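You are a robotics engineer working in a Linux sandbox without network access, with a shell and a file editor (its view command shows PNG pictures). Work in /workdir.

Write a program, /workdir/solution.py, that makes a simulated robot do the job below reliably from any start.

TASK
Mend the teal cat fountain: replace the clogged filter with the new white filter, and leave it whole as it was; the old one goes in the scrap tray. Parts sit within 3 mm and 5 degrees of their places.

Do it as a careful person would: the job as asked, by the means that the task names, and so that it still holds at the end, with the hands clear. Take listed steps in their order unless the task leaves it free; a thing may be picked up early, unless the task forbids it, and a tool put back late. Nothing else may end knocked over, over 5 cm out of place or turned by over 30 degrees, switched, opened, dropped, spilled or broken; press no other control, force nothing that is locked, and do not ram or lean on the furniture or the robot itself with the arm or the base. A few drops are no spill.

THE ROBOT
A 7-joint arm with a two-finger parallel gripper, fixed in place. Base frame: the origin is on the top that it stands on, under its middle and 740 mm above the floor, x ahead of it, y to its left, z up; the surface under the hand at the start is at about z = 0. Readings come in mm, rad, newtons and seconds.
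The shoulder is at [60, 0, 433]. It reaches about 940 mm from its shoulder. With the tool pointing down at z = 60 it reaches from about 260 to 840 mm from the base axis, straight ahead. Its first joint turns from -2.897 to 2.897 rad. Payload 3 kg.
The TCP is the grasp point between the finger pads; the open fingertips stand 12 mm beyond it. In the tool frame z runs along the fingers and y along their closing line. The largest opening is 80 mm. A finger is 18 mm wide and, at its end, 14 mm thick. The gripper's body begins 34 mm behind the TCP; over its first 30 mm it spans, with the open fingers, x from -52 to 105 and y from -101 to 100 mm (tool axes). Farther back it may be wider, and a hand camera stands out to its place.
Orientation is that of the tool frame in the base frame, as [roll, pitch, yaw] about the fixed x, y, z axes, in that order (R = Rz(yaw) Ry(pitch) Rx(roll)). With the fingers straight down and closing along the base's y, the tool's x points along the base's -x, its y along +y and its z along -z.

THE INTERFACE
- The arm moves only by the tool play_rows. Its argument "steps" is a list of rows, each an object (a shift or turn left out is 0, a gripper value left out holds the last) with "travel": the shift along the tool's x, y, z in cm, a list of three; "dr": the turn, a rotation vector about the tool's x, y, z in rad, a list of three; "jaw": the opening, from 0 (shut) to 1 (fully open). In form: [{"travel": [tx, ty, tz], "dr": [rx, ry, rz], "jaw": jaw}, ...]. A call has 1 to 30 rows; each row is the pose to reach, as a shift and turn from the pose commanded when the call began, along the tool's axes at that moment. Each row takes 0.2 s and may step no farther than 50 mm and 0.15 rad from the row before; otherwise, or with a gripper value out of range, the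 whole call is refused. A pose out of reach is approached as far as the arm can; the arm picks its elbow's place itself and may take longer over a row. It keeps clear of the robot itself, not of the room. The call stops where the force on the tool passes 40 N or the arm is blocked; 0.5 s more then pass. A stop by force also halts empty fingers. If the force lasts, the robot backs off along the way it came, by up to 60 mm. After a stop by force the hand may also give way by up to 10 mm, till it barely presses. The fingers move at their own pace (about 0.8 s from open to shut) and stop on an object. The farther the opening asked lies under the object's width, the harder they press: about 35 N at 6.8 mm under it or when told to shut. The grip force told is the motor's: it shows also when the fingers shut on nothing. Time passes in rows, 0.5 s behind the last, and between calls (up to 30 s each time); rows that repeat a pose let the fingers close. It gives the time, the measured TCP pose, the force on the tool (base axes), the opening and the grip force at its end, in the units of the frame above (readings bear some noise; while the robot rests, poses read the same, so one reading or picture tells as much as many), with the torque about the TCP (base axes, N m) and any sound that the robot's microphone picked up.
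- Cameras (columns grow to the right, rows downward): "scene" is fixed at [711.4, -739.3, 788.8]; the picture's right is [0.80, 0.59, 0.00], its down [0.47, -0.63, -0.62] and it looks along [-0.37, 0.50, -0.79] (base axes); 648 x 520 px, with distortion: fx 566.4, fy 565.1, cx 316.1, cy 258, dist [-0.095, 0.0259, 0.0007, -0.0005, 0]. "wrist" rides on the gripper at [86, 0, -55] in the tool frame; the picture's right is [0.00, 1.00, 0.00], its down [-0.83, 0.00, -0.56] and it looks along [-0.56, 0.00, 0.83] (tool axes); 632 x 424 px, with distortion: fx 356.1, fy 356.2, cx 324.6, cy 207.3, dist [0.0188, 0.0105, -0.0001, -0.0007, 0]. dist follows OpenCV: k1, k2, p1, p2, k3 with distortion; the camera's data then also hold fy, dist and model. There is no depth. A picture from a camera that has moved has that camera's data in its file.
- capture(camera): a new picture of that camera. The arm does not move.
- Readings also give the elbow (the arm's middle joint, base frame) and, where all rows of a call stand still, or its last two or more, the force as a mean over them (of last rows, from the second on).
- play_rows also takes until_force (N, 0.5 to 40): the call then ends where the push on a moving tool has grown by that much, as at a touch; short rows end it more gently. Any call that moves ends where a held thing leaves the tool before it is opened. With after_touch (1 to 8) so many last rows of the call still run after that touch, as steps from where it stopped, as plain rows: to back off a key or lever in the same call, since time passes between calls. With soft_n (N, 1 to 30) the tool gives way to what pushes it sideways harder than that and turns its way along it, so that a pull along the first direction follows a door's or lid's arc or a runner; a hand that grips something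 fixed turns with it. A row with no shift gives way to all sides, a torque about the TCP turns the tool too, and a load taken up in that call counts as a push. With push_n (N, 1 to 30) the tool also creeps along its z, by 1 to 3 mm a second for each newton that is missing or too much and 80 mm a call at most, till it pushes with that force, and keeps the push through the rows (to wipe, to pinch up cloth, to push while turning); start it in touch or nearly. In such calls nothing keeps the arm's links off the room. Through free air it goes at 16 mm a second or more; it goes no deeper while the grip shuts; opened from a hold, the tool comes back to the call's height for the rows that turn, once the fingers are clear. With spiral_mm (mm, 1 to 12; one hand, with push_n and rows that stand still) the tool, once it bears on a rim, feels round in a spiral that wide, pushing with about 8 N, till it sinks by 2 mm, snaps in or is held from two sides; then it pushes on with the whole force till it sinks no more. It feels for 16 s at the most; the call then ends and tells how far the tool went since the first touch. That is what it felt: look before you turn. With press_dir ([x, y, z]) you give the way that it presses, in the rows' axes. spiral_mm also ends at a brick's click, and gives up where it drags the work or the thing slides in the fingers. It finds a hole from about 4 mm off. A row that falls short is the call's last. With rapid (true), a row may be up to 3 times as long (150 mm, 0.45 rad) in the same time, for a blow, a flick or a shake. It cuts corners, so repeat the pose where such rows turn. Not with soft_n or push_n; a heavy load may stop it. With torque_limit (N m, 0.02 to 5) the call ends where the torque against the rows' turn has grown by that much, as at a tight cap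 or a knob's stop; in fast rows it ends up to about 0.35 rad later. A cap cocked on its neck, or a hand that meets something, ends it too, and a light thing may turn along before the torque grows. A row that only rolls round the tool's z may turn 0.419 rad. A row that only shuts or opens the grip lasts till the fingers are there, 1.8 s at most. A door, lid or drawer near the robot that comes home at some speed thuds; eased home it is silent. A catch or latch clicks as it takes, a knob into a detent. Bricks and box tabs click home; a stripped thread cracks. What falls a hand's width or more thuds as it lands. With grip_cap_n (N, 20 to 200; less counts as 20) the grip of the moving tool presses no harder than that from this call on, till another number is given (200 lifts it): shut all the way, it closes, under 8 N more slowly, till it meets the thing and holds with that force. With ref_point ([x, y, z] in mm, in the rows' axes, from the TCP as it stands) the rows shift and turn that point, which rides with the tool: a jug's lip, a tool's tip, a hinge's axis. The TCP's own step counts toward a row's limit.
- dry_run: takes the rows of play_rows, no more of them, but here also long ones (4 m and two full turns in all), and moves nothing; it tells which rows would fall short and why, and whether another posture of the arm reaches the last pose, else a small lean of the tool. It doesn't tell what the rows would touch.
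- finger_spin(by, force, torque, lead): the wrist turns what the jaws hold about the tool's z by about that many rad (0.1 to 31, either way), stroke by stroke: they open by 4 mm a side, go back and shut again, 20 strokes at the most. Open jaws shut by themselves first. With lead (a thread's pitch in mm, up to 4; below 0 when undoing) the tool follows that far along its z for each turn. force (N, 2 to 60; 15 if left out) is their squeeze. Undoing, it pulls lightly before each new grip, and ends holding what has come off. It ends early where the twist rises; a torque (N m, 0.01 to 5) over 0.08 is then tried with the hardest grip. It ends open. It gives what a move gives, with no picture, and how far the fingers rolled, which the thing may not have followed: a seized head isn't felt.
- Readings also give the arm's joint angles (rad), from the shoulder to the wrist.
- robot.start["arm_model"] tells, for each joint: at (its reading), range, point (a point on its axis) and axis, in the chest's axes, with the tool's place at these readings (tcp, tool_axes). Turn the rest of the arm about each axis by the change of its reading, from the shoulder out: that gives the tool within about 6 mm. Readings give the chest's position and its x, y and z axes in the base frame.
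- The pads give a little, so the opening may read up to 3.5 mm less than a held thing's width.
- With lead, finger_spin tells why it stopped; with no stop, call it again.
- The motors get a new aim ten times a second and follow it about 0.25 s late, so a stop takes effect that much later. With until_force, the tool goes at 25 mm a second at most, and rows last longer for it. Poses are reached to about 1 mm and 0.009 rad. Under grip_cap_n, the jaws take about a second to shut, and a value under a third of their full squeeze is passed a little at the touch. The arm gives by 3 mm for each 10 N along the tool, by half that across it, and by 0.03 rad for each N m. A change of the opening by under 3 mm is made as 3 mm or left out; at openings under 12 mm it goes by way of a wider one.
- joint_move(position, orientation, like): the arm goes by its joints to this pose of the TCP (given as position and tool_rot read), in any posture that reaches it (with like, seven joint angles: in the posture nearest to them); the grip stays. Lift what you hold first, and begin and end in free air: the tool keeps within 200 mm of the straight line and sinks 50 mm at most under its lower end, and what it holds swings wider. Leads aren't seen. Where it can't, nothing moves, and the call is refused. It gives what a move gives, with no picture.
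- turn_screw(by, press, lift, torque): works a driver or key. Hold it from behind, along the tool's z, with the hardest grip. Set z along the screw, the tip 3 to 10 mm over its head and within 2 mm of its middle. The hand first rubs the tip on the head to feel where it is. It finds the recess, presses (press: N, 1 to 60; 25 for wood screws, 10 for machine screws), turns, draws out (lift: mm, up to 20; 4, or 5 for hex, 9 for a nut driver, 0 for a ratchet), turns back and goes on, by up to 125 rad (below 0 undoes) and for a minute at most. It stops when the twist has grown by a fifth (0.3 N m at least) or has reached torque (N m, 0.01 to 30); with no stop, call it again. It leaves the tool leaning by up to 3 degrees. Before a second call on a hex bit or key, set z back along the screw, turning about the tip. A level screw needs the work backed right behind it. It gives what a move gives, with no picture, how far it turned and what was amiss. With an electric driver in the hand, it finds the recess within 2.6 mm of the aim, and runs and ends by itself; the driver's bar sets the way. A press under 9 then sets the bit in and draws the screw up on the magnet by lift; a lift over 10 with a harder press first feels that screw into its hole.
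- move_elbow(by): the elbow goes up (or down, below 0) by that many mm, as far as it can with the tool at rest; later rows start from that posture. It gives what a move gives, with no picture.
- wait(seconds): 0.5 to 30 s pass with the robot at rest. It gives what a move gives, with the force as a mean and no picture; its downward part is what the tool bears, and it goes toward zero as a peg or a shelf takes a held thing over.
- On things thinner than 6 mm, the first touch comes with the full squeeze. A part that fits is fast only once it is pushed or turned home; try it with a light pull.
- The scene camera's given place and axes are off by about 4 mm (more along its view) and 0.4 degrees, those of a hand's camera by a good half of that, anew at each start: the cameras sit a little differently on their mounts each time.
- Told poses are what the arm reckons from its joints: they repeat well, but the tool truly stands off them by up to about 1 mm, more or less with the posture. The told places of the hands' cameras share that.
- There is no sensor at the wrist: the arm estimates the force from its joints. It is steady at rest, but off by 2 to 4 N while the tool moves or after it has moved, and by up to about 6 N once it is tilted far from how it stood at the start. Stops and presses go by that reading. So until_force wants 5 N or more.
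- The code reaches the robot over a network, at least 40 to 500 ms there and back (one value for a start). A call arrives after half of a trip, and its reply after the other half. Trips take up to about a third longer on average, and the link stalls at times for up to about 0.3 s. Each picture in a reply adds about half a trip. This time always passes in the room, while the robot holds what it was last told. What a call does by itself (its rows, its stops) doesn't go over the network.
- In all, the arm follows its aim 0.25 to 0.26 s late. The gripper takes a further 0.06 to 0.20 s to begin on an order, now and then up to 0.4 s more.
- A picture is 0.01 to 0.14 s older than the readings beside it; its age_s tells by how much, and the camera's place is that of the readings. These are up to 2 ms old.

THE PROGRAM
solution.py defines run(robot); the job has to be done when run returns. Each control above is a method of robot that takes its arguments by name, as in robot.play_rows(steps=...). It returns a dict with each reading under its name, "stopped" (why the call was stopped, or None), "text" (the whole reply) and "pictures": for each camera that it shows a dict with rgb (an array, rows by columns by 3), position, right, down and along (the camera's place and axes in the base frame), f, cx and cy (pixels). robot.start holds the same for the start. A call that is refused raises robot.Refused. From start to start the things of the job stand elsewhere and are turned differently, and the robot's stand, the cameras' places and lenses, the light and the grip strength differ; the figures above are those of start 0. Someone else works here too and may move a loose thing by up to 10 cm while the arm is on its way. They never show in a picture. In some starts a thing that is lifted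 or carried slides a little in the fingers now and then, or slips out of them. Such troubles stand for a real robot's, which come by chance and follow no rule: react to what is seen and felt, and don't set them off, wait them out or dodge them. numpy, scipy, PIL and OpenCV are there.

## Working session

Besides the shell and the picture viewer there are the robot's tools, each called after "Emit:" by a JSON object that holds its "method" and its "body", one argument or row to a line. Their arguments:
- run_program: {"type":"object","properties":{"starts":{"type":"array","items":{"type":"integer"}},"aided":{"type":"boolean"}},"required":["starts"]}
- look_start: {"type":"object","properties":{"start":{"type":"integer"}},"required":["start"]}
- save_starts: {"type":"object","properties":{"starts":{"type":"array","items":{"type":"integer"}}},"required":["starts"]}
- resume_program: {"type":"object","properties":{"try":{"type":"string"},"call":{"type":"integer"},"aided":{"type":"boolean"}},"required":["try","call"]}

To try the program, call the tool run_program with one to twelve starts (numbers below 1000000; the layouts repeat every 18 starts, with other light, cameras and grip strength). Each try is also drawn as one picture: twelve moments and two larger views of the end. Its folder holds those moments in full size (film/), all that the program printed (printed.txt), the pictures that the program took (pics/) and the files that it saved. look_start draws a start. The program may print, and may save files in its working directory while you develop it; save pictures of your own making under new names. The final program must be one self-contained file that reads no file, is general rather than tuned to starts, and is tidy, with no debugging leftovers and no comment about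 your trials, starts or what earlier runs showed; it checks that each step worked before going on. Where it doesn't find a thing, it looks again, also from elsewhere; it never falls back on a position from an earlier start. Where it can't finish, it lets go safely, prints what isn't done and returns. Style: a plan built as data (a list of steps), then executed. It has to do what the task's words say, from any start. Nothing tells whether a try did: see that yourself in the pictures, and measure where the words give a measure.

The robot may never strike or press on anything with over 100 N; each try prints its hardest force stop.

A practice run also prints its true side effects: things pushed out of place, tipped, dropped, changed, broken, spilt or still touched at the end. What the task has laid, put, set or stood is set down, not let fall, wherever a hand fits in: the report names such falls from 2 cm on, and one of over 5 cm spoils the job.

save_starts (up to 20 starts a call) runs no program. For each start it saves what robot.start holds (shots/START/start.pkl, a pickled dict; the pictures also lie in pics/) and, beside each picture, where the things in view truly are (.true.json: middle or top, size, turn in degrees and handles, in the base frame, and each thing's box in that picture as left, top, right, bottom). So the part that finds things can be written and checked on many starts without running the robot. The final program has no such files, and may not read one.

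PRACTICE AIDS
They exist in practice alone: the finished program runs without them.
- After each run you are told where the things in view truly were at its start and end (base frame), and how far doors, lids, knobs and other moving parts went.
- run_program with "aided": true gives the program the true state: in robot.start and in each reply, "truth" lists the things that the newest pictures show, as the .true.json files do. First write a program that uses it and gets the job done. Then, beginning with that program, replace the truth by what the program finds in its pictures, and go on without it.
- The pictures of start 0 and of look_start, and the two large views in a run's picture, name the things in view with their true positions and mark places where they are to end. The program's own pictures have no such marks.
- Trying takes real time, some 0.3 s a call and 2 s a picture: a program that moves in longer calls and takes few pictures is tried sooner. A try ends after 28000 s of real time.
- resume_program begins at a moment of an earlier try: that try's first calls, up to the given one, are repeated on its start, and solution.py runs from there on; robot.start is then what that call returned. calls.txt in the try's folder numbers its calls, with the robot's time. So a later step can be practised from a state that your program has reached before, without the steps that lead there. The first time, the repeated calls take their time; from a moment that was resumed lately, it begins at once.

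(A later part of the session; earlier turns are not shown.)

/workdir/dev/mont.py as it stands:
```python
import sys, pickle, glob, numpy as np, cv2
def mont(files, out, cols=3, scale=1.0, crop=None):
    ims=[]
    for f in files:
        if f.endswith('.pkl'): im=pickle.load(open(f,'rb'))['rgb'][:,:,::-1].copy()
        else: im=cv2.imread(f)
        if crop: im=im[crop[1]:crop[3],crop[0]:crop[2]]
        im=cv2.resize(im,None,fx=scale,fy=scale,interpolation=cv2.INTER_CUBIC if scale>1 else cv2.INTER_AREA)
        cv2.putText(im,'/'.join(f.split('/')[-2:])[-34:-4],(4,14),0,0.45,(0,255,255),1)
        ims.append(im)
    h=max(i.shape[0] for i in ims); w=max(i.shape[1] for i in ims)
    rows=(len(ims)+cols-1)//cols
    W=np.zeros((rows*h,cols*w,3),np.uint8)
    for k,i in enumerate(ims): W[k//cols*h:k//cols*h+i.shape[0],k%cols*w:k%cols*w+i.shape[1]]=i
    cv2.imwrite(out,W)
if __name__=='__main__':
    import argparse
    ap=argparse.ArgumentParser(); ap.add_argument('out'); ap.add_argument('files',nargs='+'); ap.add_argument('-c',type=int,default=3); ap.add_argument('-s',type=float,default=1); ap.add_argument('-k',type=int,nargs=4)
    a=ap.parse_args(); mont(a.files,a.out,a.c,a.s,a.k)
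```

Emit:
{"method": "run_program", "body": {
  "starts": [0,7,6,1]
}}

```text
start 0: the program ran to its end; ended at 72 s after 37 calls; force stops 2, the hardest at 41 N; side effects: cf riser is still touched; picture: runs/011_start0/film.png
truly, at the start (base frame, mm): cat fountain basin middle [299.0, -180.0, 32.0], turned -76.0 degrees; white filter middle [458.0, -277.0, 16.0], turned -38.0 degrees; drinking dish middle [299.0, -180.0, 85.0], turned -76.0 degrees; pump cover middle [299.0, -180.0, 27.0], turned -76.0 degrees; fountain spout middle [299.0, -180.0, 109.0], turned -76.0 degrees; scrap top [623.0, -351.0, 4.0], turned 102.0 degrees; scrap tray middle [623.0, -351.0, 11.0], turned 102.0 degrees
truly, at the end (base frame, mm): cat fountain basin middle [509.0, -521.0, 32.0], turned -77.0 degrees; white filter middle [458.0, -277.0, 16.0], turned -38.0 degrees; drinking dish middle [347.0, -414.0, 10.0], turned -105.0 degrees; pump cover middle [509.0, -521.0, 27.0], turned -77.0 degrees; riser pipe middle [509.0, -521.0, 77.0], turned -77.0 degrees; fountain spout middle [185.0, -378.0, 12.0], turned -76.0 degrees; scrap top [623.0, -351.0, 4.0], turned 102.0 degrees; scrap tray middle [623.0, -351.0, 11.0], turned 102.0 degrees
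n row 8: touch 
    lower short 0.0 0.0s
  #27 t53  n2  p [347.4, -414.2, 15.8] rot [3.14, 0.0, 1.97] q [-0.9  0.8 -0.1  2.2  0.3  0.1 -0. ] F [-1.3  2.9  1.3] w 47.2  
  #28 t54  n3  p [347.2, -413.4, 66.5] rot [-3.14, 0.0, 1.97] q [-0.8  0.7 -0.1  2.3  0.3  0.2  0. ] F [-1.1  2.3 -1.9] w 47.2  
  #29 pic wrist
    search r20 dish [ 348.  -414.2    0.4] tilt 0.0 col 1.00 [0.76, 0.76, 0.76, 0.76, 0.4] 0.3s
  #30 t58  n15  p [299.1, -179.5, 139.6] rot [-3.14, 0.0, 2.5] q [-0.6  0.2 -0.   3.   0.1 -0.  -0.1] F [-0.3  1.2 -0.5] w 37.4  
  #31 pic wrist
    search r20 basin [ 299.2 -179.6    0.2] tilt 0.0 col 0.73 [0.58, 0.58, 0.57] 0.4s
    search r6 riser pipe [ 299.2 -179.7   47. ] tilt 0.1 col 0.99 [0.62, 0.62] 0.0s
  #32 t62  n11 {'until_force': 6.0} p [298.9, -179.6, 89.2] rot [-3.14, 0.0, 2.5] q [-0.7  0.4  0.1  2.9  0.1 -0.2 -0.1] F [-1.4  2.8  2.3] w 37.4  
  #33 t63  n2  p [298.8, -179.6, 89.2] rot [-3.14, 0.0, 2.5] q [-0.7  0.4  0.1  2.9  0.1 -0.2 -0.1] F [-1.2  2.8  2.1] w 12.9  
  #34 t65  n3  p [299.3, -180.5, 130.3] rot [-3.14, 0.0, 2.5] q [-0.6  0.2  0.   3.   0.1 -0.  -0.1] F [ -2.2   1.  -13.6] w 12.9  
    free_spot [ 510. -522.    0.] 0.0s
  #35 t70  n20  p [512.1, -523.6, 86.8] rot [3.14, 0.01, 2.5] q [-0.8  1.  -0.1  1.5  0.1  0.6 -0.3] F [-13.9  17.7  29.6] w 12.9  
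set_aside ('riser pipe',): the arm did not get there (out of reach)
    free_spot [ 510. -522.    0.] 0.0s
  #36 t71  n4  p [512.0, -523.1, 86.8] rot [3.14, 0.01, 2.5] q [-0.8  0.9 -0.1  1.6  0.1  0.6 -0.3] F [-3.9  4.5 -3.9] w 12.9 stopped in row 4: the force on the tool passed its limit at 41 N (the readings are from after the stop); the commanded pose is now the measured one {'stops so far': '1, the hardest at 41 N'}
set_aside ('riser pipe',): the arm did not get there (stopped in row 4: the force on the tool passed its limit at 41 N (the readings are from after the stop); the commanded pose is now the measured one)
    free_spot [ 510. -522.    0.] 0.0s
  #37 t72  n4  p [510.1, -522.0, 86.8] rot [3.14, 0.01, 2.5] q [-0.8  0.9 -0.1  1.6  0.1  0.6 -0.3] F [-3.1  5.7 -3.7] w 12.9 stopped in row 4: the force on the tool passed its limit at 40 N (the readings are from after the stop); the commanded pose is now the measured one {'stops so far': '2, the hardest at 41 N'}
set_aside ('riser pipe',): the arm did not get there (stopped in row 4: the force on the tool passed its limit at 40 N (the readings are from after the stop); the commanded pose is now the measured one)
gave up

start 7: the program ran to its end; ended at 193 s after 91 calls; force stops 0; side effects: none; picture: runs/011_start7/film.png
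truly, at the start (base frame, mm): cat fountain basin middle [204.0, 650.0, 32.0], turned -132.0 degrees; white filter middle [258.0, 168.0, 16.0], turned -96.0 degrees; drinking dish middle [204.0, 650.0, 85.0], turned -132.0 degrees; pump cover middle [204.0, 650.0, 27.0], turned -132.0 degrees; fountain spout middle [204.0, 650.0, 109.0], turned -132.0 degrees; scrap top [234.0, 422.0, 4.0], turned -162.0 degrees; scrap tray middle [234.0, 422.0, 11.0], turned -162.0 degrees
truly, at the end (base frame, mm): cat fountain basin middle [204.0, 649.0, 32.0], turned -132.0 degrees; drinking dish middle [-30.0, 665.0, 10.0], turned -132.0 degrees; pump cover middle [204.0, 649.0, 27.0], turned -132.0 degrees; riser pipe middle [-12.0, 396.0, 31.0], turned -132.0 degrees; fountain spout middle [61.0, 522.0, 12.0], turned -147.0 degrees; clogged filter middle [235.0, 422.0, 20.0], turned -132.0 degrees; scrap top [234.0, 422.0, 4.0], turned -162.0 degrees; leaflet middle [481.0, 567.0, 133.0], turned -92.0 degrees; scrap tray middle [234.0, 422.0, 11.0], turned -162.0 degrees
 p [204.3, 650.1, 34.5] rot [-3.14, 0.0, -1.79] q [ 1.3  1.   0.1  1.6 -0.2  0.5  0.1] F [ 1.3 -0.2 -0.1] w 59.8  
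  #76 t162  n3  p [204.7, 649.5, 84.8] rot [-3.14, 0.0, -1.79] q [ 1.3  0.9  0.1  1.7 -0.1  0.6  0.1] F [ 1.5  1.  -0.1] w 59.8  
  #77 pic wrist
    search r6 white filter [204.  650.1   8. ] tilt 0.2 col 0.92 [0.64, 0.63] 0.1s
  #78 t166  n18  p [-85.0, 504.7, 79.0] rot [3.14, 0.0, -2.57] q [ 1.9  0.6 -0.   2.2  0.   0.3  1.3] F [ 1.3 -0.2  0.5] w 79.7  
  #79 pic wrist
    search r20 pump cover [-84.6 504.    0.2] tilt 0.0 col 0.99 [0.73, 0.73, 0.73, 0.73, 0.73] 0.2s
  #80 t170  n11 {'until_force': 6.0} p [-84.4, 503.7, 29.1] rot [3.14, 0.0, -2.57] q [ 1.9  0.8 -0.   2.2  0.   0.2  1.3] F [1.3 0.9 0.7] w 79.7  
  #81 t172  n2  p [-84.5, 503.7, 29.1] rot [3.14, -0.0, -2.57] q [ 1.9  0.8 -0.   2.2  0.   0.2  1.2] F [1.5 0.8 0. ] w 56.6  
  #82 t173  n3  p [-85.0, 503.7, 59.0] rot [3.14, -0.0, -2.57] q [ 1.9  0.7 -0.   2.2  0.   0.2  1.3] F [1.  0.4 0.4] w 56.6  
  #83 t178  n18  p [203.4, 649.8, 116.5] rot [-3.14, -0.0, -1.79] q [ 1.3  0.8  0.1  1.7 -0.1  0.6  0.1] F [ 0.7 -0.2 -0.3] w 56.6  
  #84 pic wrist
    measure_held HELD pump cover [-1.3  0.2 28.8] lean -0.4 agree 0.68 0.0s
    search r20 basin [203.6 649.7   0.2] tilt 0.0 col 0.73 [0.58, 0.58, 0.58] 0.2s
  #85 t183  n19 {'until_force': 6} p [203.6, 648.6, 37.4] rot [3.14, -0.01, -1.79] q [ 1.3  1.   0.1  1.6 -0.2  0.6  0.1] F [ 0.9 -0.4  0.7] w 56.6 stopped in row 19: touch 
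    lower short 1.5 0.0s
  #86 t185  n6 {'push_n': 16} p [203.7, 649.7, 37.1] rot [3.14, -0.01, -1.79] q [ 1.3  1.   0.1  1.6 -0.2  0.6  0.1] F [-0.6 -5.7 16. ] w 56.6  
  #87 t187  n6 {'push_n': 26} p [203.6, 649.1, 36.0] rot [3.14, -0.0, -1.79] q [ 1.3  1.   0.1  1.6 -0.2  0.5  0.1] F [ -2.  -10.9  25.3] w 56.6  {'heard': 'snap'}
  #88 t189  n2  p [203.5, 648.7, 36.0] rot [3.14, -0.0, -1.79] q [ 1.3  1.   0.1  1.6 -0.2  0.5  0.1] F [0.3 0.  0.1] w 70.6  
  #89 t190  n3  p [204.0, 649.1, 74.2] rot [-3.14, -0.01, -1.79] q [ 1.2  0.9  0.1  1.6 -0.2  0.6  0.1] F [ 0.9 -0.3  0. ] w 70.6  
fit ('pump cover',): the arm did not get there (out of reach)
  #90 t193  n9  p [203.2, 648.8, 239.9] rot [3.14, 0.0, -1.79] q [ 1.2  0.6  0.2  1.8 -0.1  0.8  0.1] F [ 0.3 -0.8 -1.2] w 70.6  
  #91 pic wrist
    search r250 pump cover [203.8 650.9   0.2] tilt 0.0 col 0.97 [0.57, 0.25, 0.1, 0.07, 0.05] 0.7s
fit ('pump cover',): the hand cannot get at the pump cover
fit ('pump cover',): the hand cannot get at the pump cover
gave up

start 6: the program ran to its end; ended at 110 s after 53 calls; force stops 0; side effects: none; picture: runs/011_start6/film.png
truly, at the start (base frame, mm): cat fountain basin middle [285.0, 325.0, 32.0], turned 42.0 degrees; white filter middle [545.0, 631.0, 16.0], turned -123.0 degrees; drinking dish middle [285.0, 325.0, 85.0], turned 42.0 degrees; pump cover middle [285.0, 325.0, 27.0], turned 42.0 degrees; fountain spout middle [285.0, 325.0, 109.0], turned 42.0 degrees; scrap top [408.0, 720.0, 4.0], turned 62.0 degrees; leaflet middle [80.0, 559.0, 133.0], turned 29.0 degrees
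truly, at the end (base frame, mm): cat fountain basin middle [285.0, 325.0, 32.0], turned 42.0 degrees; white filter middle [545.0, 631.0, 16.0], turned -123.0 degrees; drinking dish middle [510.0, 306.0, 10.0], turned 72.0 degrees; pump cover middle [285.0, 325.0, 27.0], turned 42.0 degrees; riser pipe middle [510.0, 413.0, 13.0], turned 59.0 degrees; fountain spout middle [403.0, 523.0, 12.0], turned 42.0 degrees; scrap top [408.0, 720.0, 4.0], turned 62.0 degrees; leaflet middle [80.0, 559.0, 133.0], turned 29.0 degrees
1.9  0.1  0.6 -0.2] F [ 0.1 -0.4 -1.3] w 0.0 stopped in row 9: the held thing left the tool; the commanded pose is now the measured one 
set_aside ('riser pipe',): the riser pipe slipped out of the fingers
  #37 t78  n5  p [482.6, 457.4, 92.1] rot [3.14, -0.0, -2.18] q [ 0.9  0.8 -0.1  1.9  0.1  0.5 -0.2] F [0.3 0.7 0.2] w 37.1  
  #38 pic wrist
    search r20 riser pipe [479.9 437.2  -0.1] tilt 0.0 col 0.99 [0.1, 0.08, 0.08, 0.08, 0.07] 0.2s
    search r130 riser pipe [509.5 351.6  -0. ] tilt 0.0 col 1.00 [0.23, 0.19, 0.15, 0.15, 0.14] 1.1s
  #39 t82  n10  p [482.3, 458.1, 240.1] rot [3.14, 0.0, -2.32] q [ 0.9  0.5 -0.1  1.9  0.1  0.7 -0. ] F [ 0.5  0.6 -0.3] w 37.1  
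  #40 pic wrist
    search r250 riser pipe [479.1 429.6   0. ] tilt 0.0 col 0.97 [0.24, 0.21, 0.16, 0.15, 0.13] 1.0s
  #41 pic scene
    search r700 riser pipe [708.8 704.9   0. ] tilt 0.0 col 1.00 [0.35, 0.28, 0.25, 0.24, 0.2] 0.9s
  #42 t88  n14  p [331.3, 293.7, 329.6] rot [3.14, 0.0, -2.32] q [ 0.9 -0.3 -0.1  2.7 -0.1  0.8  0. ] F [1.7 1.9 0.8] w 37.1  
  #43 pic wrist
    search r400 riser pipe [283.5 321.6  -0. ] tilt 0.0 col 1.00 [0.42, 0.36, 0.26, 0.13, 0.11] 1.0s
  #44 pic scene
    search r700 riser pipe [543.4 721.8   0. ] tilt 0.0 col 0.52 [0.32, 0.3, 0.21, 0.15, 0.1] 1.0s
  #45 t94  n10  p [449.9, 89.5, 330.2] rot [3.14, 0.0, -2.91] q [ 0.6 -0.3 -0.4  2.7 -0.1  0.8  0.1] F [-0.8 -1.7  0. ] w 37.1  
  #46 pic wrist
    search r400 riser pipe [366.7 342.2  -0. ] tilt 0.0 col 0.13 [0.24, 0.2, 0.18, 0.17, 0.15] 0.7s
  #47 pic scene
    search r700 riser pipe [342.9 277.2  -0. ] tilt 0.0 col 0.57 [0.33, 0.32, 0.27, 0.23, 0.21] 0.9s
  #48 t101  n19  p [521.1, 499.8, 329.4] rot [-3.14, -0.0, -2.32] q [ 0.9  0.5 -0.1  1.6  0.1  1.  -0. ] F [ 2.  -1.7 -2.1] w 37.1  
  #49 pic wrist
    search r400 riser pipe [409.  519.1  -0. ] tilt 0.0 col 0.08 [0.27, 0.22, 0.09, 0.0, 0.0] 1.1s
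  #50 pic scene
    search r700 riser pipe [759.2 867.1   0. ] tilt 0.0 col 0.61 [0.42, 0.33, 0.31, 0.17, 0.1] 0.9s
  #51 t108  n19  p [117.9, 395.9, 329.4] rot [-3.14, 0.0, -1.72] q [ 1.3 -0.3  0.2  2.7  0.1  0.8 -0. ] F [ 0.3 -0.5 -0.3] w 37.1  
  #52 pic wrist
    search r400 riser pipe [484.6 426.7   0. ] tilt 0.0 col 0.98 [0.34, 0.22, 0.19, 0.16, 0.14] 0.7s
  #53 pic scene
    search r700 riser pipe [274.  319.4  -0. ] tilt 0.0 col 0.94 [0.47, 0.34, 0.28, 0.26, 0.24] 0.9s
set_aside ('riser pipe',): the hand cannot get at the riser pipe
set_aside ('riser pipe',): the hand cannot get at the riser pipe
gave up

start 1: the program ran to its end; ended at 56 s after 23 calls; force stops 0; side effects: none; picture: runs/011_start1/film.png
truly, at the start (base frame, mm): cat fountain basin middle [319.0, 564.0, 32.0], turned 38.0 degrees; white filter middle [563.0, 569.0, 16.0], turned 119.0 degrees; drinking dish middle [319.0, 564.0, 85.0], turned 38.0 degrees; pump cover middle [319.0, 564.0, 27.0], turned 38.0 degrees; fountain spout middle [319.0, 564.0, 109.0], turned 38.0 degrees; scrap top [434.0, 712.0, 4.0], turned 40.0 degrees; leaflet middle [76.0, 626.0, 133.0], turned 45.0 degrees
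truly, at the end (base frame, mm): cat fountain basin middle [319.0, 564.0, 32.0], turned 38.0 degrees; white filter middle [563.0, 569.0, 16.0], turned 119.0 degrees; drinking dish middle [319.0, 564.0, 85.0], turned 38.0 degrees; pump cover middle [319.0, 564.0, 27.0], turned 38.0 degrees; fountain spout middle [319.0, 564.0, 109.0], turned 38.0 degrees; scrap top [434.0, 712.0, 4.0], turned 40.0 degrees; scrap tray middle [434.0, 712.0, 11.0], turned 40.0 degrees; leaflet middle [76.0, 626.0, 133.0], turned 45.0 degrees
earch r20 basin [322.  564.5  -1.8] tilt 0.0 col 0.11 [0.83, 0.75, 0.54] 0.4s
  #4 t11  n4  p [327.3, 558.0, 184.7] rot [-3.14, 0.0, -2.91] q [ 1.1  0.6  0.   1.9 -0.   0.6  0.9] F [-0.6 -0.2 -0.6] w 79.9  
  #5 pic wrist
  #6 t16  n22  p [327.5, 557.6, 184.8] rot [3.14, -0.0, -1.1] q [ 0.8  0.6  0.4  1.9 -0.4  0.7 -0.7] F [-0.4 -0.2  1. ] w 79.9  
  #7 pic wrist
    calibrate [-0.9  0.3 -2. ] [-0.1  0.7  0.5] 0.5s
survey (): the pictures of the fountain do not agree
    find_leaflet [158.  551.    0.8] 0.9s
  #8 t20  n6  p [327.2, 557.9, 320.4] rot [3.14, -0.0, -1.11] q [ 0.7  0.4  0.5  1.9 -0.2  0.9 -0.8] F [-1.2 -2.2  0.4] w 79.9  
    search r800 basin [327.2 558.2  -0.1] tilt 0.0 col 0.62 [0.6, 0.16, 0.13] 1.7s
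  #9 t26  n22  p [326.8, 557.6, 319.5] rot [3.14, 0.0, -3.13] q [ 0.9  0.3  0.2  1.9 -0.1  0.9  1.2] F [ 0.  -2.4  1. ] w 79.9  
  #10 t29  n8  p [327.0, 557.9, 185.3] rot [3.14, 0.0, -3.14] q [ 1.   0.6  0.1  2.  -0.1  0.6  1.2] F [-2.4 -2.1  0. ] w 79.9  
  #11 pic wrist
    search r20 basin [321.9 564.3  -1.7] tilt 0.0 col 0.11 [0.83, 0.54, 0.54] 0.4s
  #12 t31  n4  p [326.9, 558.1, 185.4] rot [3.14, 0.0, -2.91] q [ 0.9  0.6  0.2  1.9 -0.2  0.6  1. ] F [-1.9 -2.   1.5] w 79.9  
  #13 pic wrist
  #14 t36  n22  p [327.6, 558.0, 184.9] rot [-3.14, -0.0, -1.1] q [ 0.6  0.6  0.5  1.9 -0.5  0.7 -0.6] F [-3.3 -0.1 -1.3] w 79.9  
  #15 pic wrist
    calibrate [-0.7  0.2 -2. ] [-0.4  0.2  0.7] 0.5s
survey (): the pictures of the fountain do not agree
    find_leaflet [158.  551.    0.8] 0.9s
  #16 t39  n6  p [327.1, 557.7, 319.8] rot [3.14, -0.0, -1.11] q [ 0.5  0.4  0.7  1.9 -0.3  0.9 -0.7] F [-2.7 -1.9 -1.2] w 79.9  
    search r800 basin [327.2 558.2  -0.1] tilt 0.0 col 0.62 [0.6, 0.16, 0.13] 2.0s
  #17 t46  n22  p [327.4, 558.1, 319.6] rot [3.14, 0.0, -3.13] q [ 0.8  0.4  0.3  1.9 -0.1  0.9  1.2] F [-0.7 -1.2  0. ] w 79.9  
  #18 t49  n8  p [327.3, 558.3, 184.5] rot [3.14, 0.0, 3.14] q [ 0.9  0.6  0.3  1.9 -0.3  0.6  1.3] F [-0.9 -0.9  3.4] w 79.9  
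  #19 pic wrist
    search r20 basin [322.1 564.5  -1.7] tilt 0.0 col 0.11 [0.83, 0.77, 0.54] 0.4s
  #20 t51  n4  p [327.3, 558.2, 184.4] rot [3.14, 0.0, -2.91] q [ 0.8  0.6  0.3  1.9 -0.3  0.6  1.1] F [ 0.2 -1.6  1.7] w 79.9  
  #21 pic wrist
  #22 t56  n22  p [327.6, 558.5, 184.7] rot [-3.14, -0.0, -1.11] q [ 0.5  0.7  0.6  1.9 -0.6  0.7 -0.5] F [-1.9  0.4  1.6] w 79.9  
  #23 pic wrist
    calibrate [-0.8  0.3 -2. ] [-0.1  0.2  0.6] 0.5s
survey (): the pictures of the fountain do not agree
gave up
```

```bash
cd /workdir && ls runs/011_start0 runs/011_start1/pics; python dev/mont.py pics/a.png runs/011_start1/pics/00{1,2,3}_wrist.png $(ls runs/011_start6/pics/*wrist.png | sed -n 12,14p) $(ls runs/011_start0/film/* | tail -4| head -3) -c 3 -s 0.9; for s in 0 6 7; do echo == $s; grep -n "pop\|snap\|left the tool" -B1 runs/011_start$s/printed.txt | cut -c1-220; done
```

```text
runs/011_start0:
calls.txt
film
film.png
pics
printed.txt
solution.py

runs/011_start1/pics:
000_scene.json
000_scene.png
000_wrist.json
000_wrist.png
004_wrist.json
004_wrist.png
006_wrist.json
006_wrist.png
009_wrist.json
009_wrist.png
014_wrist.json
014_wrist.png
016_wrist.json
016_wrist.png
019_wrist.json
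019_wrist.png
024_wrist.json
024_wrist.png
026_wrist.json
026_wrist.png
029_wrist.json
029_wrist.png
== 0
18-  #10 t22  n11 {'until_force': 6.0} p [299.2, -179.7, 110.2] rot [3.14, -0.0, 2.5] q [-0.6  0.3  0.   2.9  0.  -0.1 -0. ] F [0.7 0.6 0.4] w 54.9  
19:  #11 t24  n2  p [299.6, -180.2, 110.1] rot [-3.14, 0.0, 2.5] q [-0.6  0.3 -0.   3.   0.  -0.1 -0. ] F [-0.7  1.5  2.2] w 31.1  {'heard': 'pop'}
== 6
20-  #12 t30  n2  p [284.8, 325.0, 110.3] rot [3.14, 0.0, -2.18] q [ 1.   0.4 -0.   2.7  0.1  0.1 -0.1] F [ 0.3 -0.2  1.4] w 31.3  
21:  #13 t31  n3  p [284.6, 324.8, 147.1] rot [3.14, 0.0, -2.18] q [ 1.   0.3 -0.1  2.7  0.1  0.2 -0.1] F [ 0.6  0.3 -2.9] w 31.3  {'heard': 'pop'}
--
54-  #34 t72  n2  p [284.7, 324.9, 89.1] rot [3.14, 0.0, -2.18] q [ 1.   0.5  0.   2.7  0.1  0.  -0.1] F [ 0.7 -0.9 -1.1] w 13.0  
55:  #35 t73  n3  p [284.3, 324.3, 129.5] rot [3.14, -0.0, -2.18] q [ 1.   0.3 -0.   2.7  0.1  0.1 -0.1] F [ 0.7  0.2 -1.1] w 13.0  {'heard': 'pop'}
56-    free_spot [545.9 485.9   0. ] 0.0s
57:  #36 t76  n17  p [482.8, 458.2, 129.9] rot [3.14, -0.01, -2.18] q [ 0.9  0.7 -0.1  1.9  0.1  0.6 -0.2] F [ 0.1 -0.4 -1.3] w 0.0 stopped in row 9: the held thing left the tool; the commanded pose is now the measured o
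== 7
27-  #14 t35  n2  p [204.1, 649.6, 111.0] rot [-3.14, -0.0, -1.79] q [ 1.2  0.8  0.2  1.7 -0.2  0.6  0.1] F [ 2.   0.2 -0.1] w 30.7  
28:  #15 t37  n3  p [203.7, 649.4, 147.3] rot [3.14, 0.0, -1.79] q [ 1.2  0.8  0.2  1.7 -0.2  0.7  0.1] F [ 0.6  0.5 -1.2] w 30.7  {'heard': 'pop'}
--
61-  #36 t76  n2  p [204.4, 649.7, 89.0] rot [3.14, 0.0, -1.79] q [ 1.2  0.9  0.2  1.7 -0.3  0.6  0.1] F [ 3.7 -0.6  0.7] w 13.2  
62:  #37 t78  n3  p [203.7, 650.1, 128.7] rot [3.14, -0.0, -1.79] q [ 1.2  0.8  0.2  1.7 -0.2  0.7  0.1] F [ 1.5 -0.5 -0.5] w 13.2  {'heard': 'pop'}
--
78-  #47 t98  n2  p [203.8, 649.7, 37.0] rot [3.14, 0.0, -1.79] q [ 1.2  1.   0.2  1.6 -0.3  0.6  0.2] F [ 1.1 -0.2  0.5] w 56.6  
79:  #48 t100  n4  p [203.5, 649.6, 117.1] rot [3.14, -0.0, -1.79] q [ 1.1  0.8  0.2  1.7 -0.3  0.6  0.2] F [ 2.3 -0.3 -2. ] w 56.6  {'heard': 'pop'}
--
136-  #86 t185  n6 {'push_n': 16} p [203.7, 649.7, 37.1] rot [3.14, -0.01, -1.79] q [ 1.3  1.   0.1  1.6 -0.2  0.6  0.1] F [-0.6 -5.7 16. ] w 56.6  
137:  #87 t187  n6 {'push_n': 26} p [203.6, 649.1, 36.0] rot [3.14, -0.0, -1.79] q [ 1.3  1.   0.1  1.6 -0.2  0.5  0.1] F [ -2.  -10.9  25.3] w 56.6  {'heard': 'snap'}[ WARN:0@0.018] global loadsave.cpp:275 findDecoder imread_('runs/011_start1/pics/001_wrist.png'): can't open/read file: check file path/integrity
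Traceback (most recent call last):
  File "/workdir/dev/mont.py", line 19, in <module>
    a=ap.parse_args(); mont(a.files,a.out,a.c,a.s,a.k)
                       ~~~~^^^^^^^^^^^^^^^^^^^^^^^^^^^
  File "/workdir/dev/mont.py", line 8, in mont
    im=cv2.resize(im,None,fx=scale,fy=scale,interpolation=cv2.INTER_CUBIC if scale>1 else cv2.INTER_AREA)
cv2.error: OpenCV(4.12.0) /io/opencv/modules/imgproc/src/resize.cpp:4208: error: (-215:Assertion failed) !ssize.empty() in function 'resize'
```

View /workdir/pics/a.png

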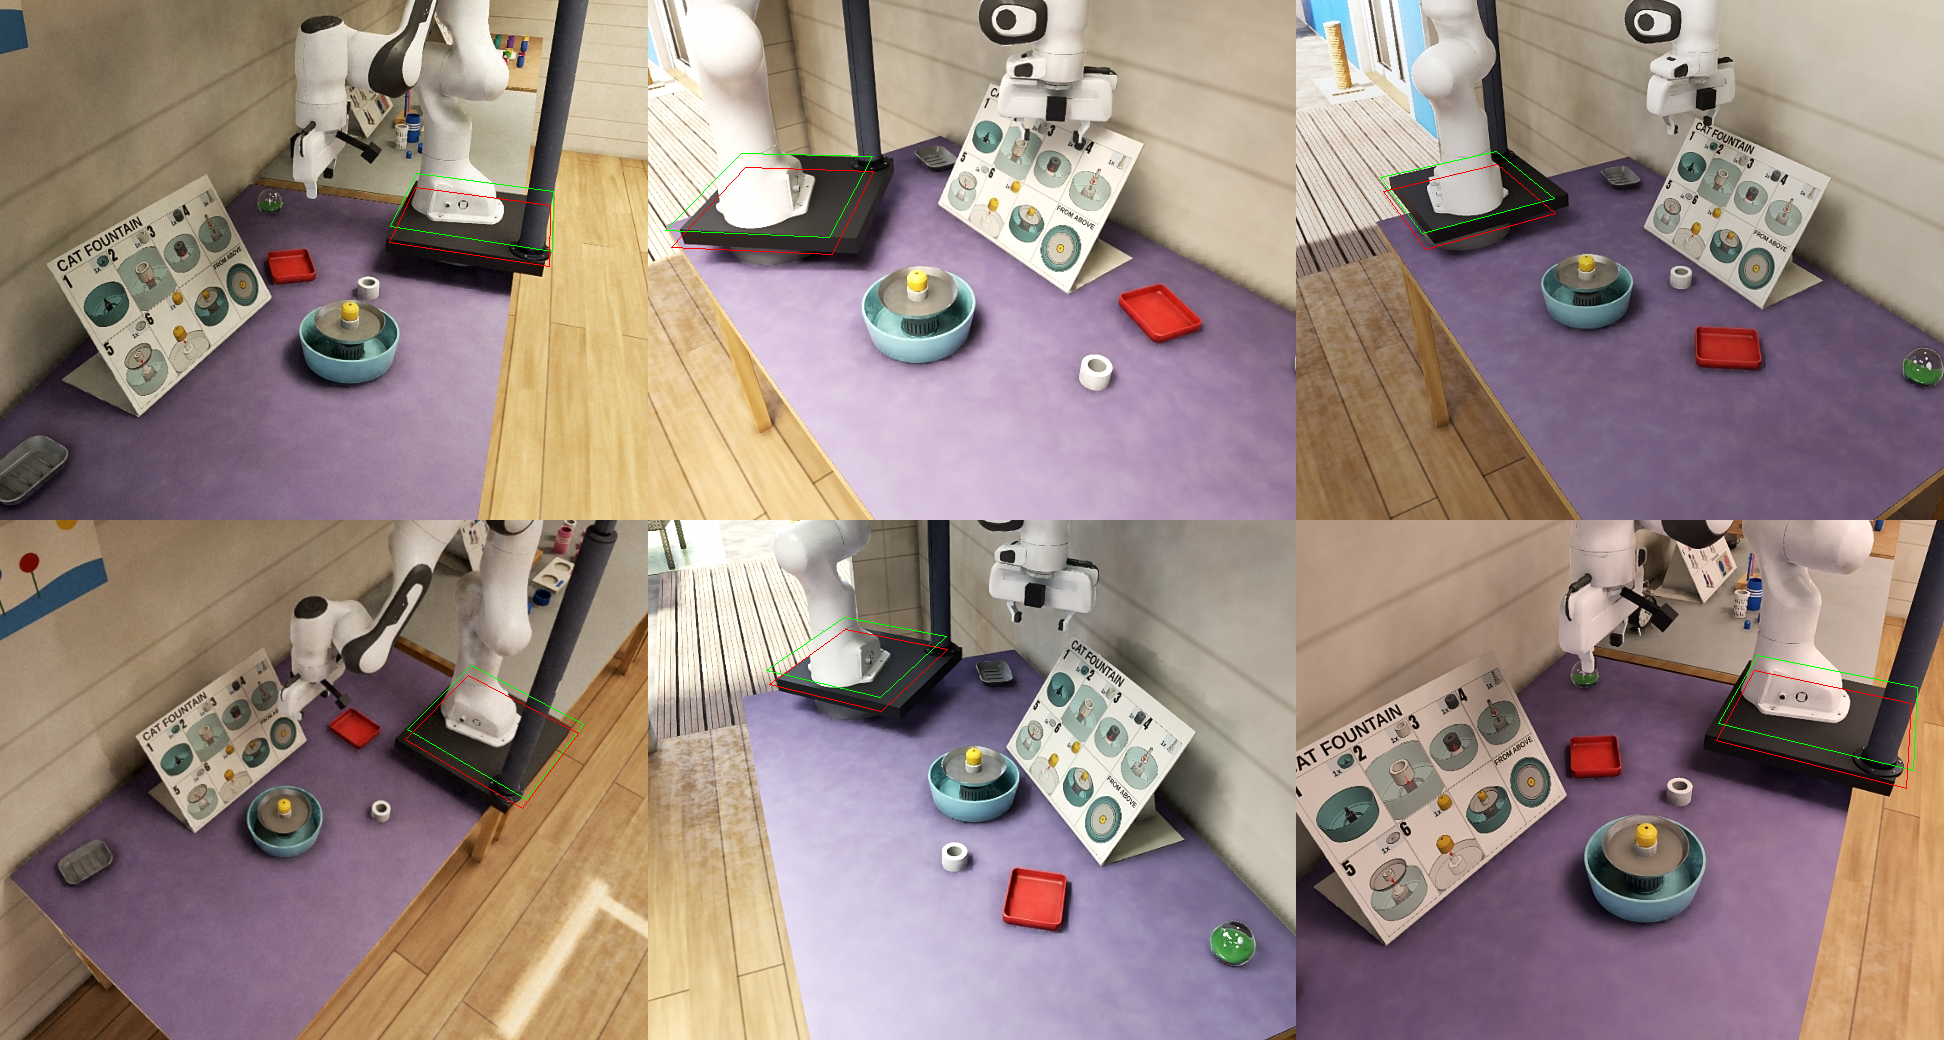

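```bash
cd /workdir && ls runs/011_start6/pics/*wrist.png | tr '\n' ' ' | sed 's/runs.011_start6.pics.//g'; ls runs/011_start0/film; python dev/mont.py pics/a.png runs/011_start1/pics/00{4,6,9}_wrist.png $(ls runs/011_start6/pics/*wrist.png | sed -n 13,15p) $(ls runs/011_start0/film/* | tail -4| head -3) -c 3 -s 0.9; cat runs/011_start1/pics/004_wrist.json
```

```text
000_wrist.png 005_wrist.png 007_wrist.png 010_wrist.png 013_wrist.png 020_wrist.png 025_wrist.png 027_wrist.png 034_wrist.png 039_wrist.png 041_wrist.png 049_wrist.png 052_wrist.png 055_wrist.png 058_wrist.png 062_wrist.png 066_wrist.png 00_0s.png
01_6s.png
02_14s.png
03_19s.png
04_25s.png
05_32s.png
06_45s.png
07_51s.png
08_58s.png
09_63s.png
10_70s.png
11_72s.png
{"position": [241.8, 558.0, 238.8], "right": [-0.0003, 1.0, 0.0001], "down": [0.827, 0.0002, 0.5622], "along": [0.5622, 0.0002, -0.827], "f": 356.1, "cx": 324.6, "cy": 207.3, "fy": 356.2, "dist": [0.0188, 0.0105, -0.0001, -0.0007, 0], "model": "radial", "age_s": 0.107}
```

View /workdir/pics/a.png

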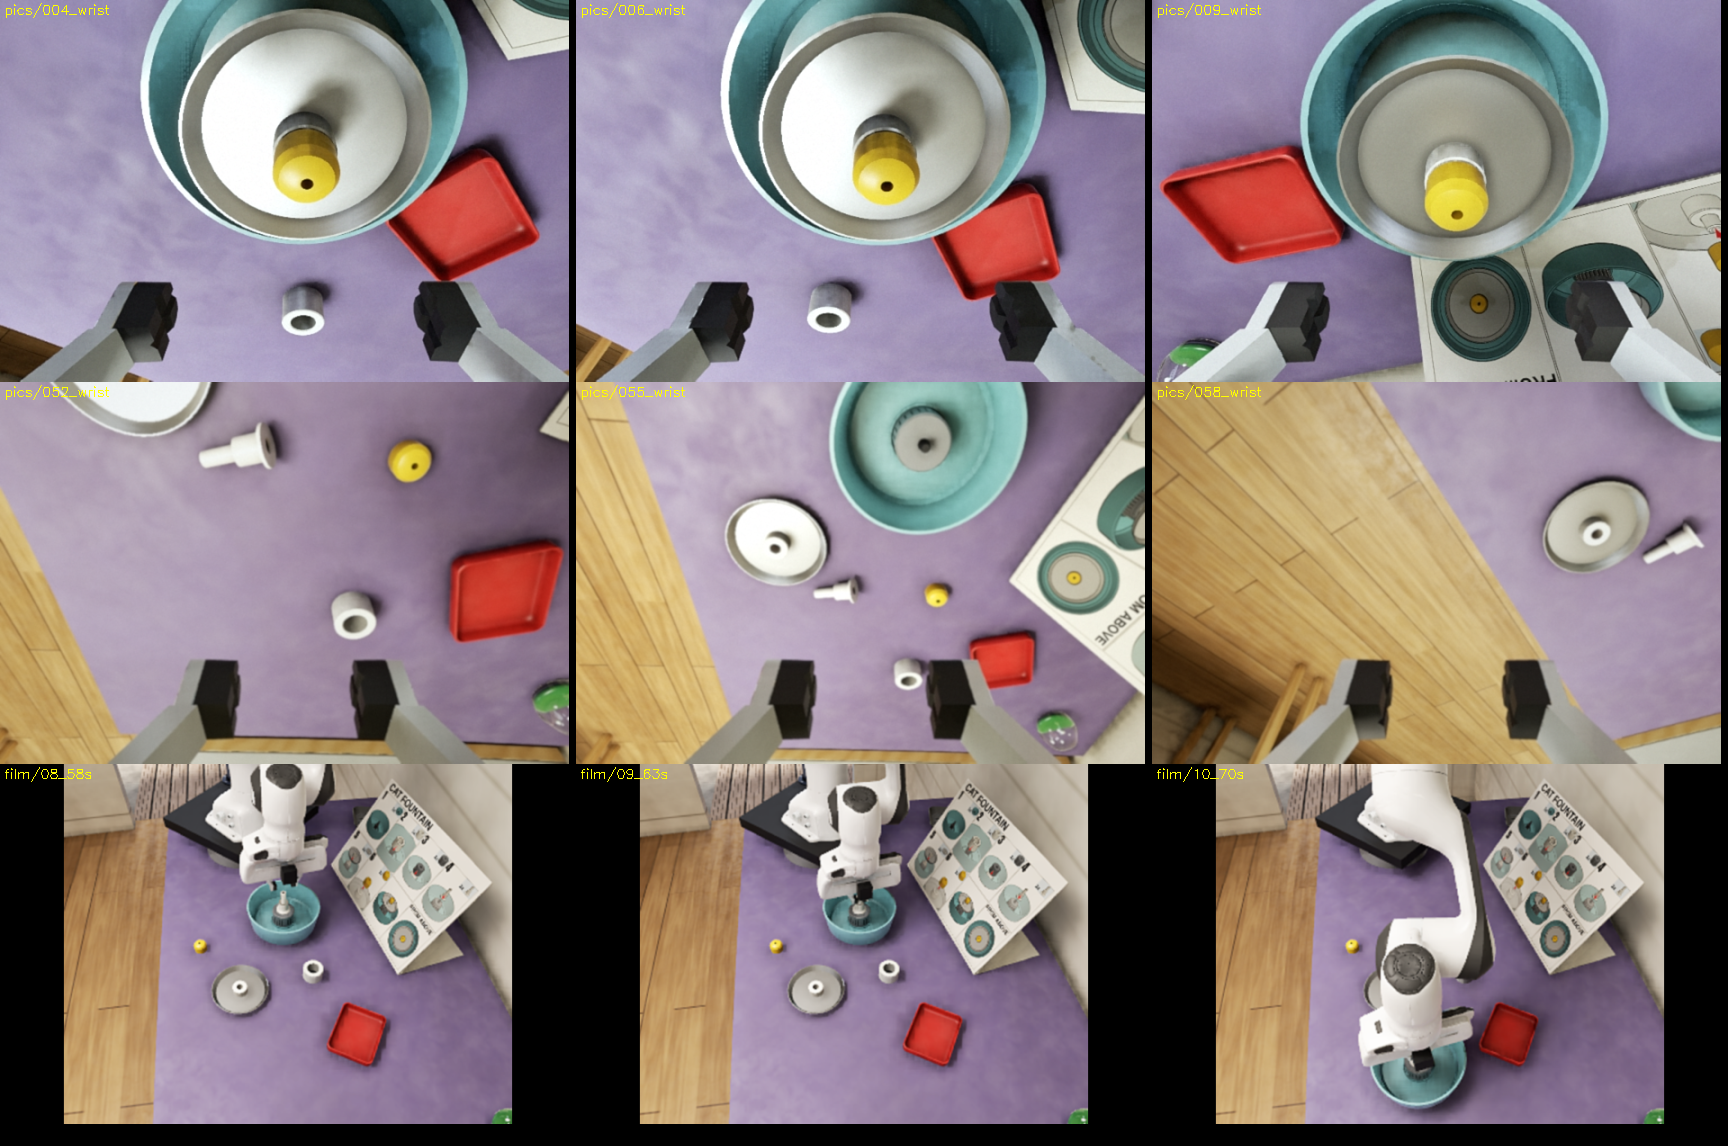

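```bash
cd /workdir && cat > solution.py <<'E'
import numpy as np
def run(robot):
    print(list(robot.start))
    def go(tag, rows, **k):
        r = robot.play_rows(steps=rows, **k)
        print(tag, r['time'], r['position'], r['tool_rot'], r['ft_force'], r['ft_torque'], r['width'], r.get('heard'), r['stopped']); return r
    for k in range(5):
        go('up', [dict(travel=[0, 0, -0.15])] * 3)
    r = robot.wait(seconds=1); print(r['text'])
    go('down', [dict(travel=[0, 0, 0.75])] * 3)
    r = go('jerk', [dict(travel=[0, 0, -1.5])] * 2)
    if r.get('heard'): return
    go('down', [dict(travel=[0, 0, 0.5 * k]) for k in (1, 2, 3, 3)])
    r = go('pull+twist', [dict(travel=[0, 0, -0.3]), dict(travel=[0, 0, -0.3], dr=[0, 0, 0.1]), dict(travel=[0, 0, -0.3], dr=[0, 0, 0]), dict(travel=[0, 0, -0.3], dr=[0, 0, -0.1]), dict(travel=[0, 0, -0.3])])
    if r.get('heard'): return
    for a in (0.02, 0.04, 0.07):
        r = go('rock%g' % a, [dict(dr=[a, 0, 0])] * 2 + [dict(dr=[-a, 0, 0])] * 2 + [{}])
        if r.get('heard'): return
E
```

```text
(no output)
```

Emit:
{"method": "resume_program", "body": {
  "try": "011_start0",
  "call": 33
}}

```text
start 0: the program ran to its end; ended at 81 s after 13 calls; force stops 0; side effects: cf riser is still touched; picture: runs/012_start0/film.png
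truly, at the start (base frame, mm): cat fountain basin middle [299.0, -180.0, 32.0], turned -76.0 degrees; white filter middle [458.0, -277.0, 16.0], turned -38.0 degrees; drinking dish middle [299.0, -180.0, 85.0], turned -76.0 degrees; pump cover middle [299.0, -180.0, 27.0], turned -76.0 degrees; fountain spout middle [299.0, -180.0, 109.0], turned -76.0 degrees; scrap top [623.0, -351.0, 4.0], turned 102.0 degrees; scrap tray middle [623.0, -351.0, 11.0], turned 102.0 degrees
truly, at the end (base frame, mm): cat fountain basin middle [298.0, -179.0, 34.0], turned -79.0 degrees; white filter middle [458.0, -277.0, 16.0], turned -38.0 degrees; drinking dish middle [347.0, -414.0, 10.0], turned -105.0 degrees; pump cover middle [298.0, -179.0, 29.0], turned -79.0 degrees; riser pipe middle [298.0, -179.0, 80.0], turned -79.0 degrees; fountain spout middle [185.0, -378.0, 12.0], turned -76.0 degrees; scrap top [623.0, -351.0, 4.0], turned 102.0 degrees; leaflet middle [508.0, 45.0, 133.0], turned -35.0 degrees; scrap tray middle [623.0, -351.0, 11.0], turned 102.0 degrees
['stopped', 'text', 'time', 'position', 'tool_rot', 'ft_force', 'mean force', 'ft_torque', 'width', 'grip_force', 'joint angles', 'elbow', "joints allow a turn about the tool's z of", 'chest position', 'chest axes', 'pictures', 'arm_model']
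up 64.1 [299.0, -179.7, 89.1] [-3.138, 0.002, 2.497] [-1.4, 2.9, -0.5] [-0.34, -0.11, 0.12] 12.9 None None
up 65.3 [299.0, -179.7, 89.1] [-3.138, 0.002, 2.497] [-0.6, 2.4, -7.7] [-0.36, -0.13, 0.15] 12.9 None None
up 66.5 [299.0, -179.6, 89.2] [-3.138, 0.002, 2.496] [-1.0, 2.4, -11.9] [-0.29, -0.07, 0.07] 12.9 None None
up 67.8 [298.9, -179.3, 91.2] [-3.138, 0.0, 2.496] [-0.1, 1.8, -11.9] [-0.2, -0.01, -0.03] 12.9 None None
up 69.0 [298.6, -179.3, 93.0] [-3.138, 0.0, 2.496] [-0.5, 1.6, -12.9] [-0.16, -0.01, -0.11] 12.9 None None
time: 70.6
position: [298.6, -179.3, 93.0]
tool_rot: [-3.138, 0.0, 2.496]
ft_force: [-0.3, 1.6, -12.6]
mean force: [-0.38, 1.65, -12.83]
ft_torque: [-0.17, 0.01, -0.12]
width: 12.9
grip_force: 34.9
joint angles: [-0.661, 0.4, 0.052, 2.923, 0.129, -0.183, -0.096]
elbow: [219.0, -118.8, 692.1]
chest position: [0.1, -0.0, 432.8]
chest axes: [[1.0, 0.0, -0.0001], [0.0, 1.0, 0.0001], [0.0001, -0.0001, 1.0]]
down 71.8 [299.0, -179.1, 88.9] [-3.14, 0.002, 2.498] [-1.6, 1.5, 1.5] [-0.19, -0.15, -0.01] 12.9 None None
jerk 72.8 [298.9, -179.1, 103.9] [3.141, -0.005, 2.498] [-0.4, 2.2, -13.5] [-0.29, -0.13, -0.06] 12.9 None None
down 74.2 [298.8, -179.0, 89.3] [3.141, -0.004, 2.498] [-1.6, 2.2, -11.4] [-0.24, -0.17, 0.06] 12.9 None None
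pull+twist 75.8 [298.7, -179.0, 91.9] [-3.141, -0.005, 2.494] [-0.7, 2.2, -13.1] [-0.18, -0.04, 0.08] 12.9 None None
rock0.02 77.5 [298.3, -179.3, 92.3] [3.14, 0.0, 2.494] [-0.1, 2.3, -14.4] [-0.23, 0.03, -0.01] 12.9 None None
rock0.04 79.1 [298.9, -179.4, 92.5] [3.14, -0.001, 2.496] [-0.8, 2.2, -12.9] [-0.22, -0.04, 0.0] 12.9 None None
rock0.07 80.7 [298.3, -179.2, 92.1] [3.136, -0.003, 2.498] [-1.4, 1.7, -13.5] [-0.17, -0.14, 0.12] 12.9 None None
```

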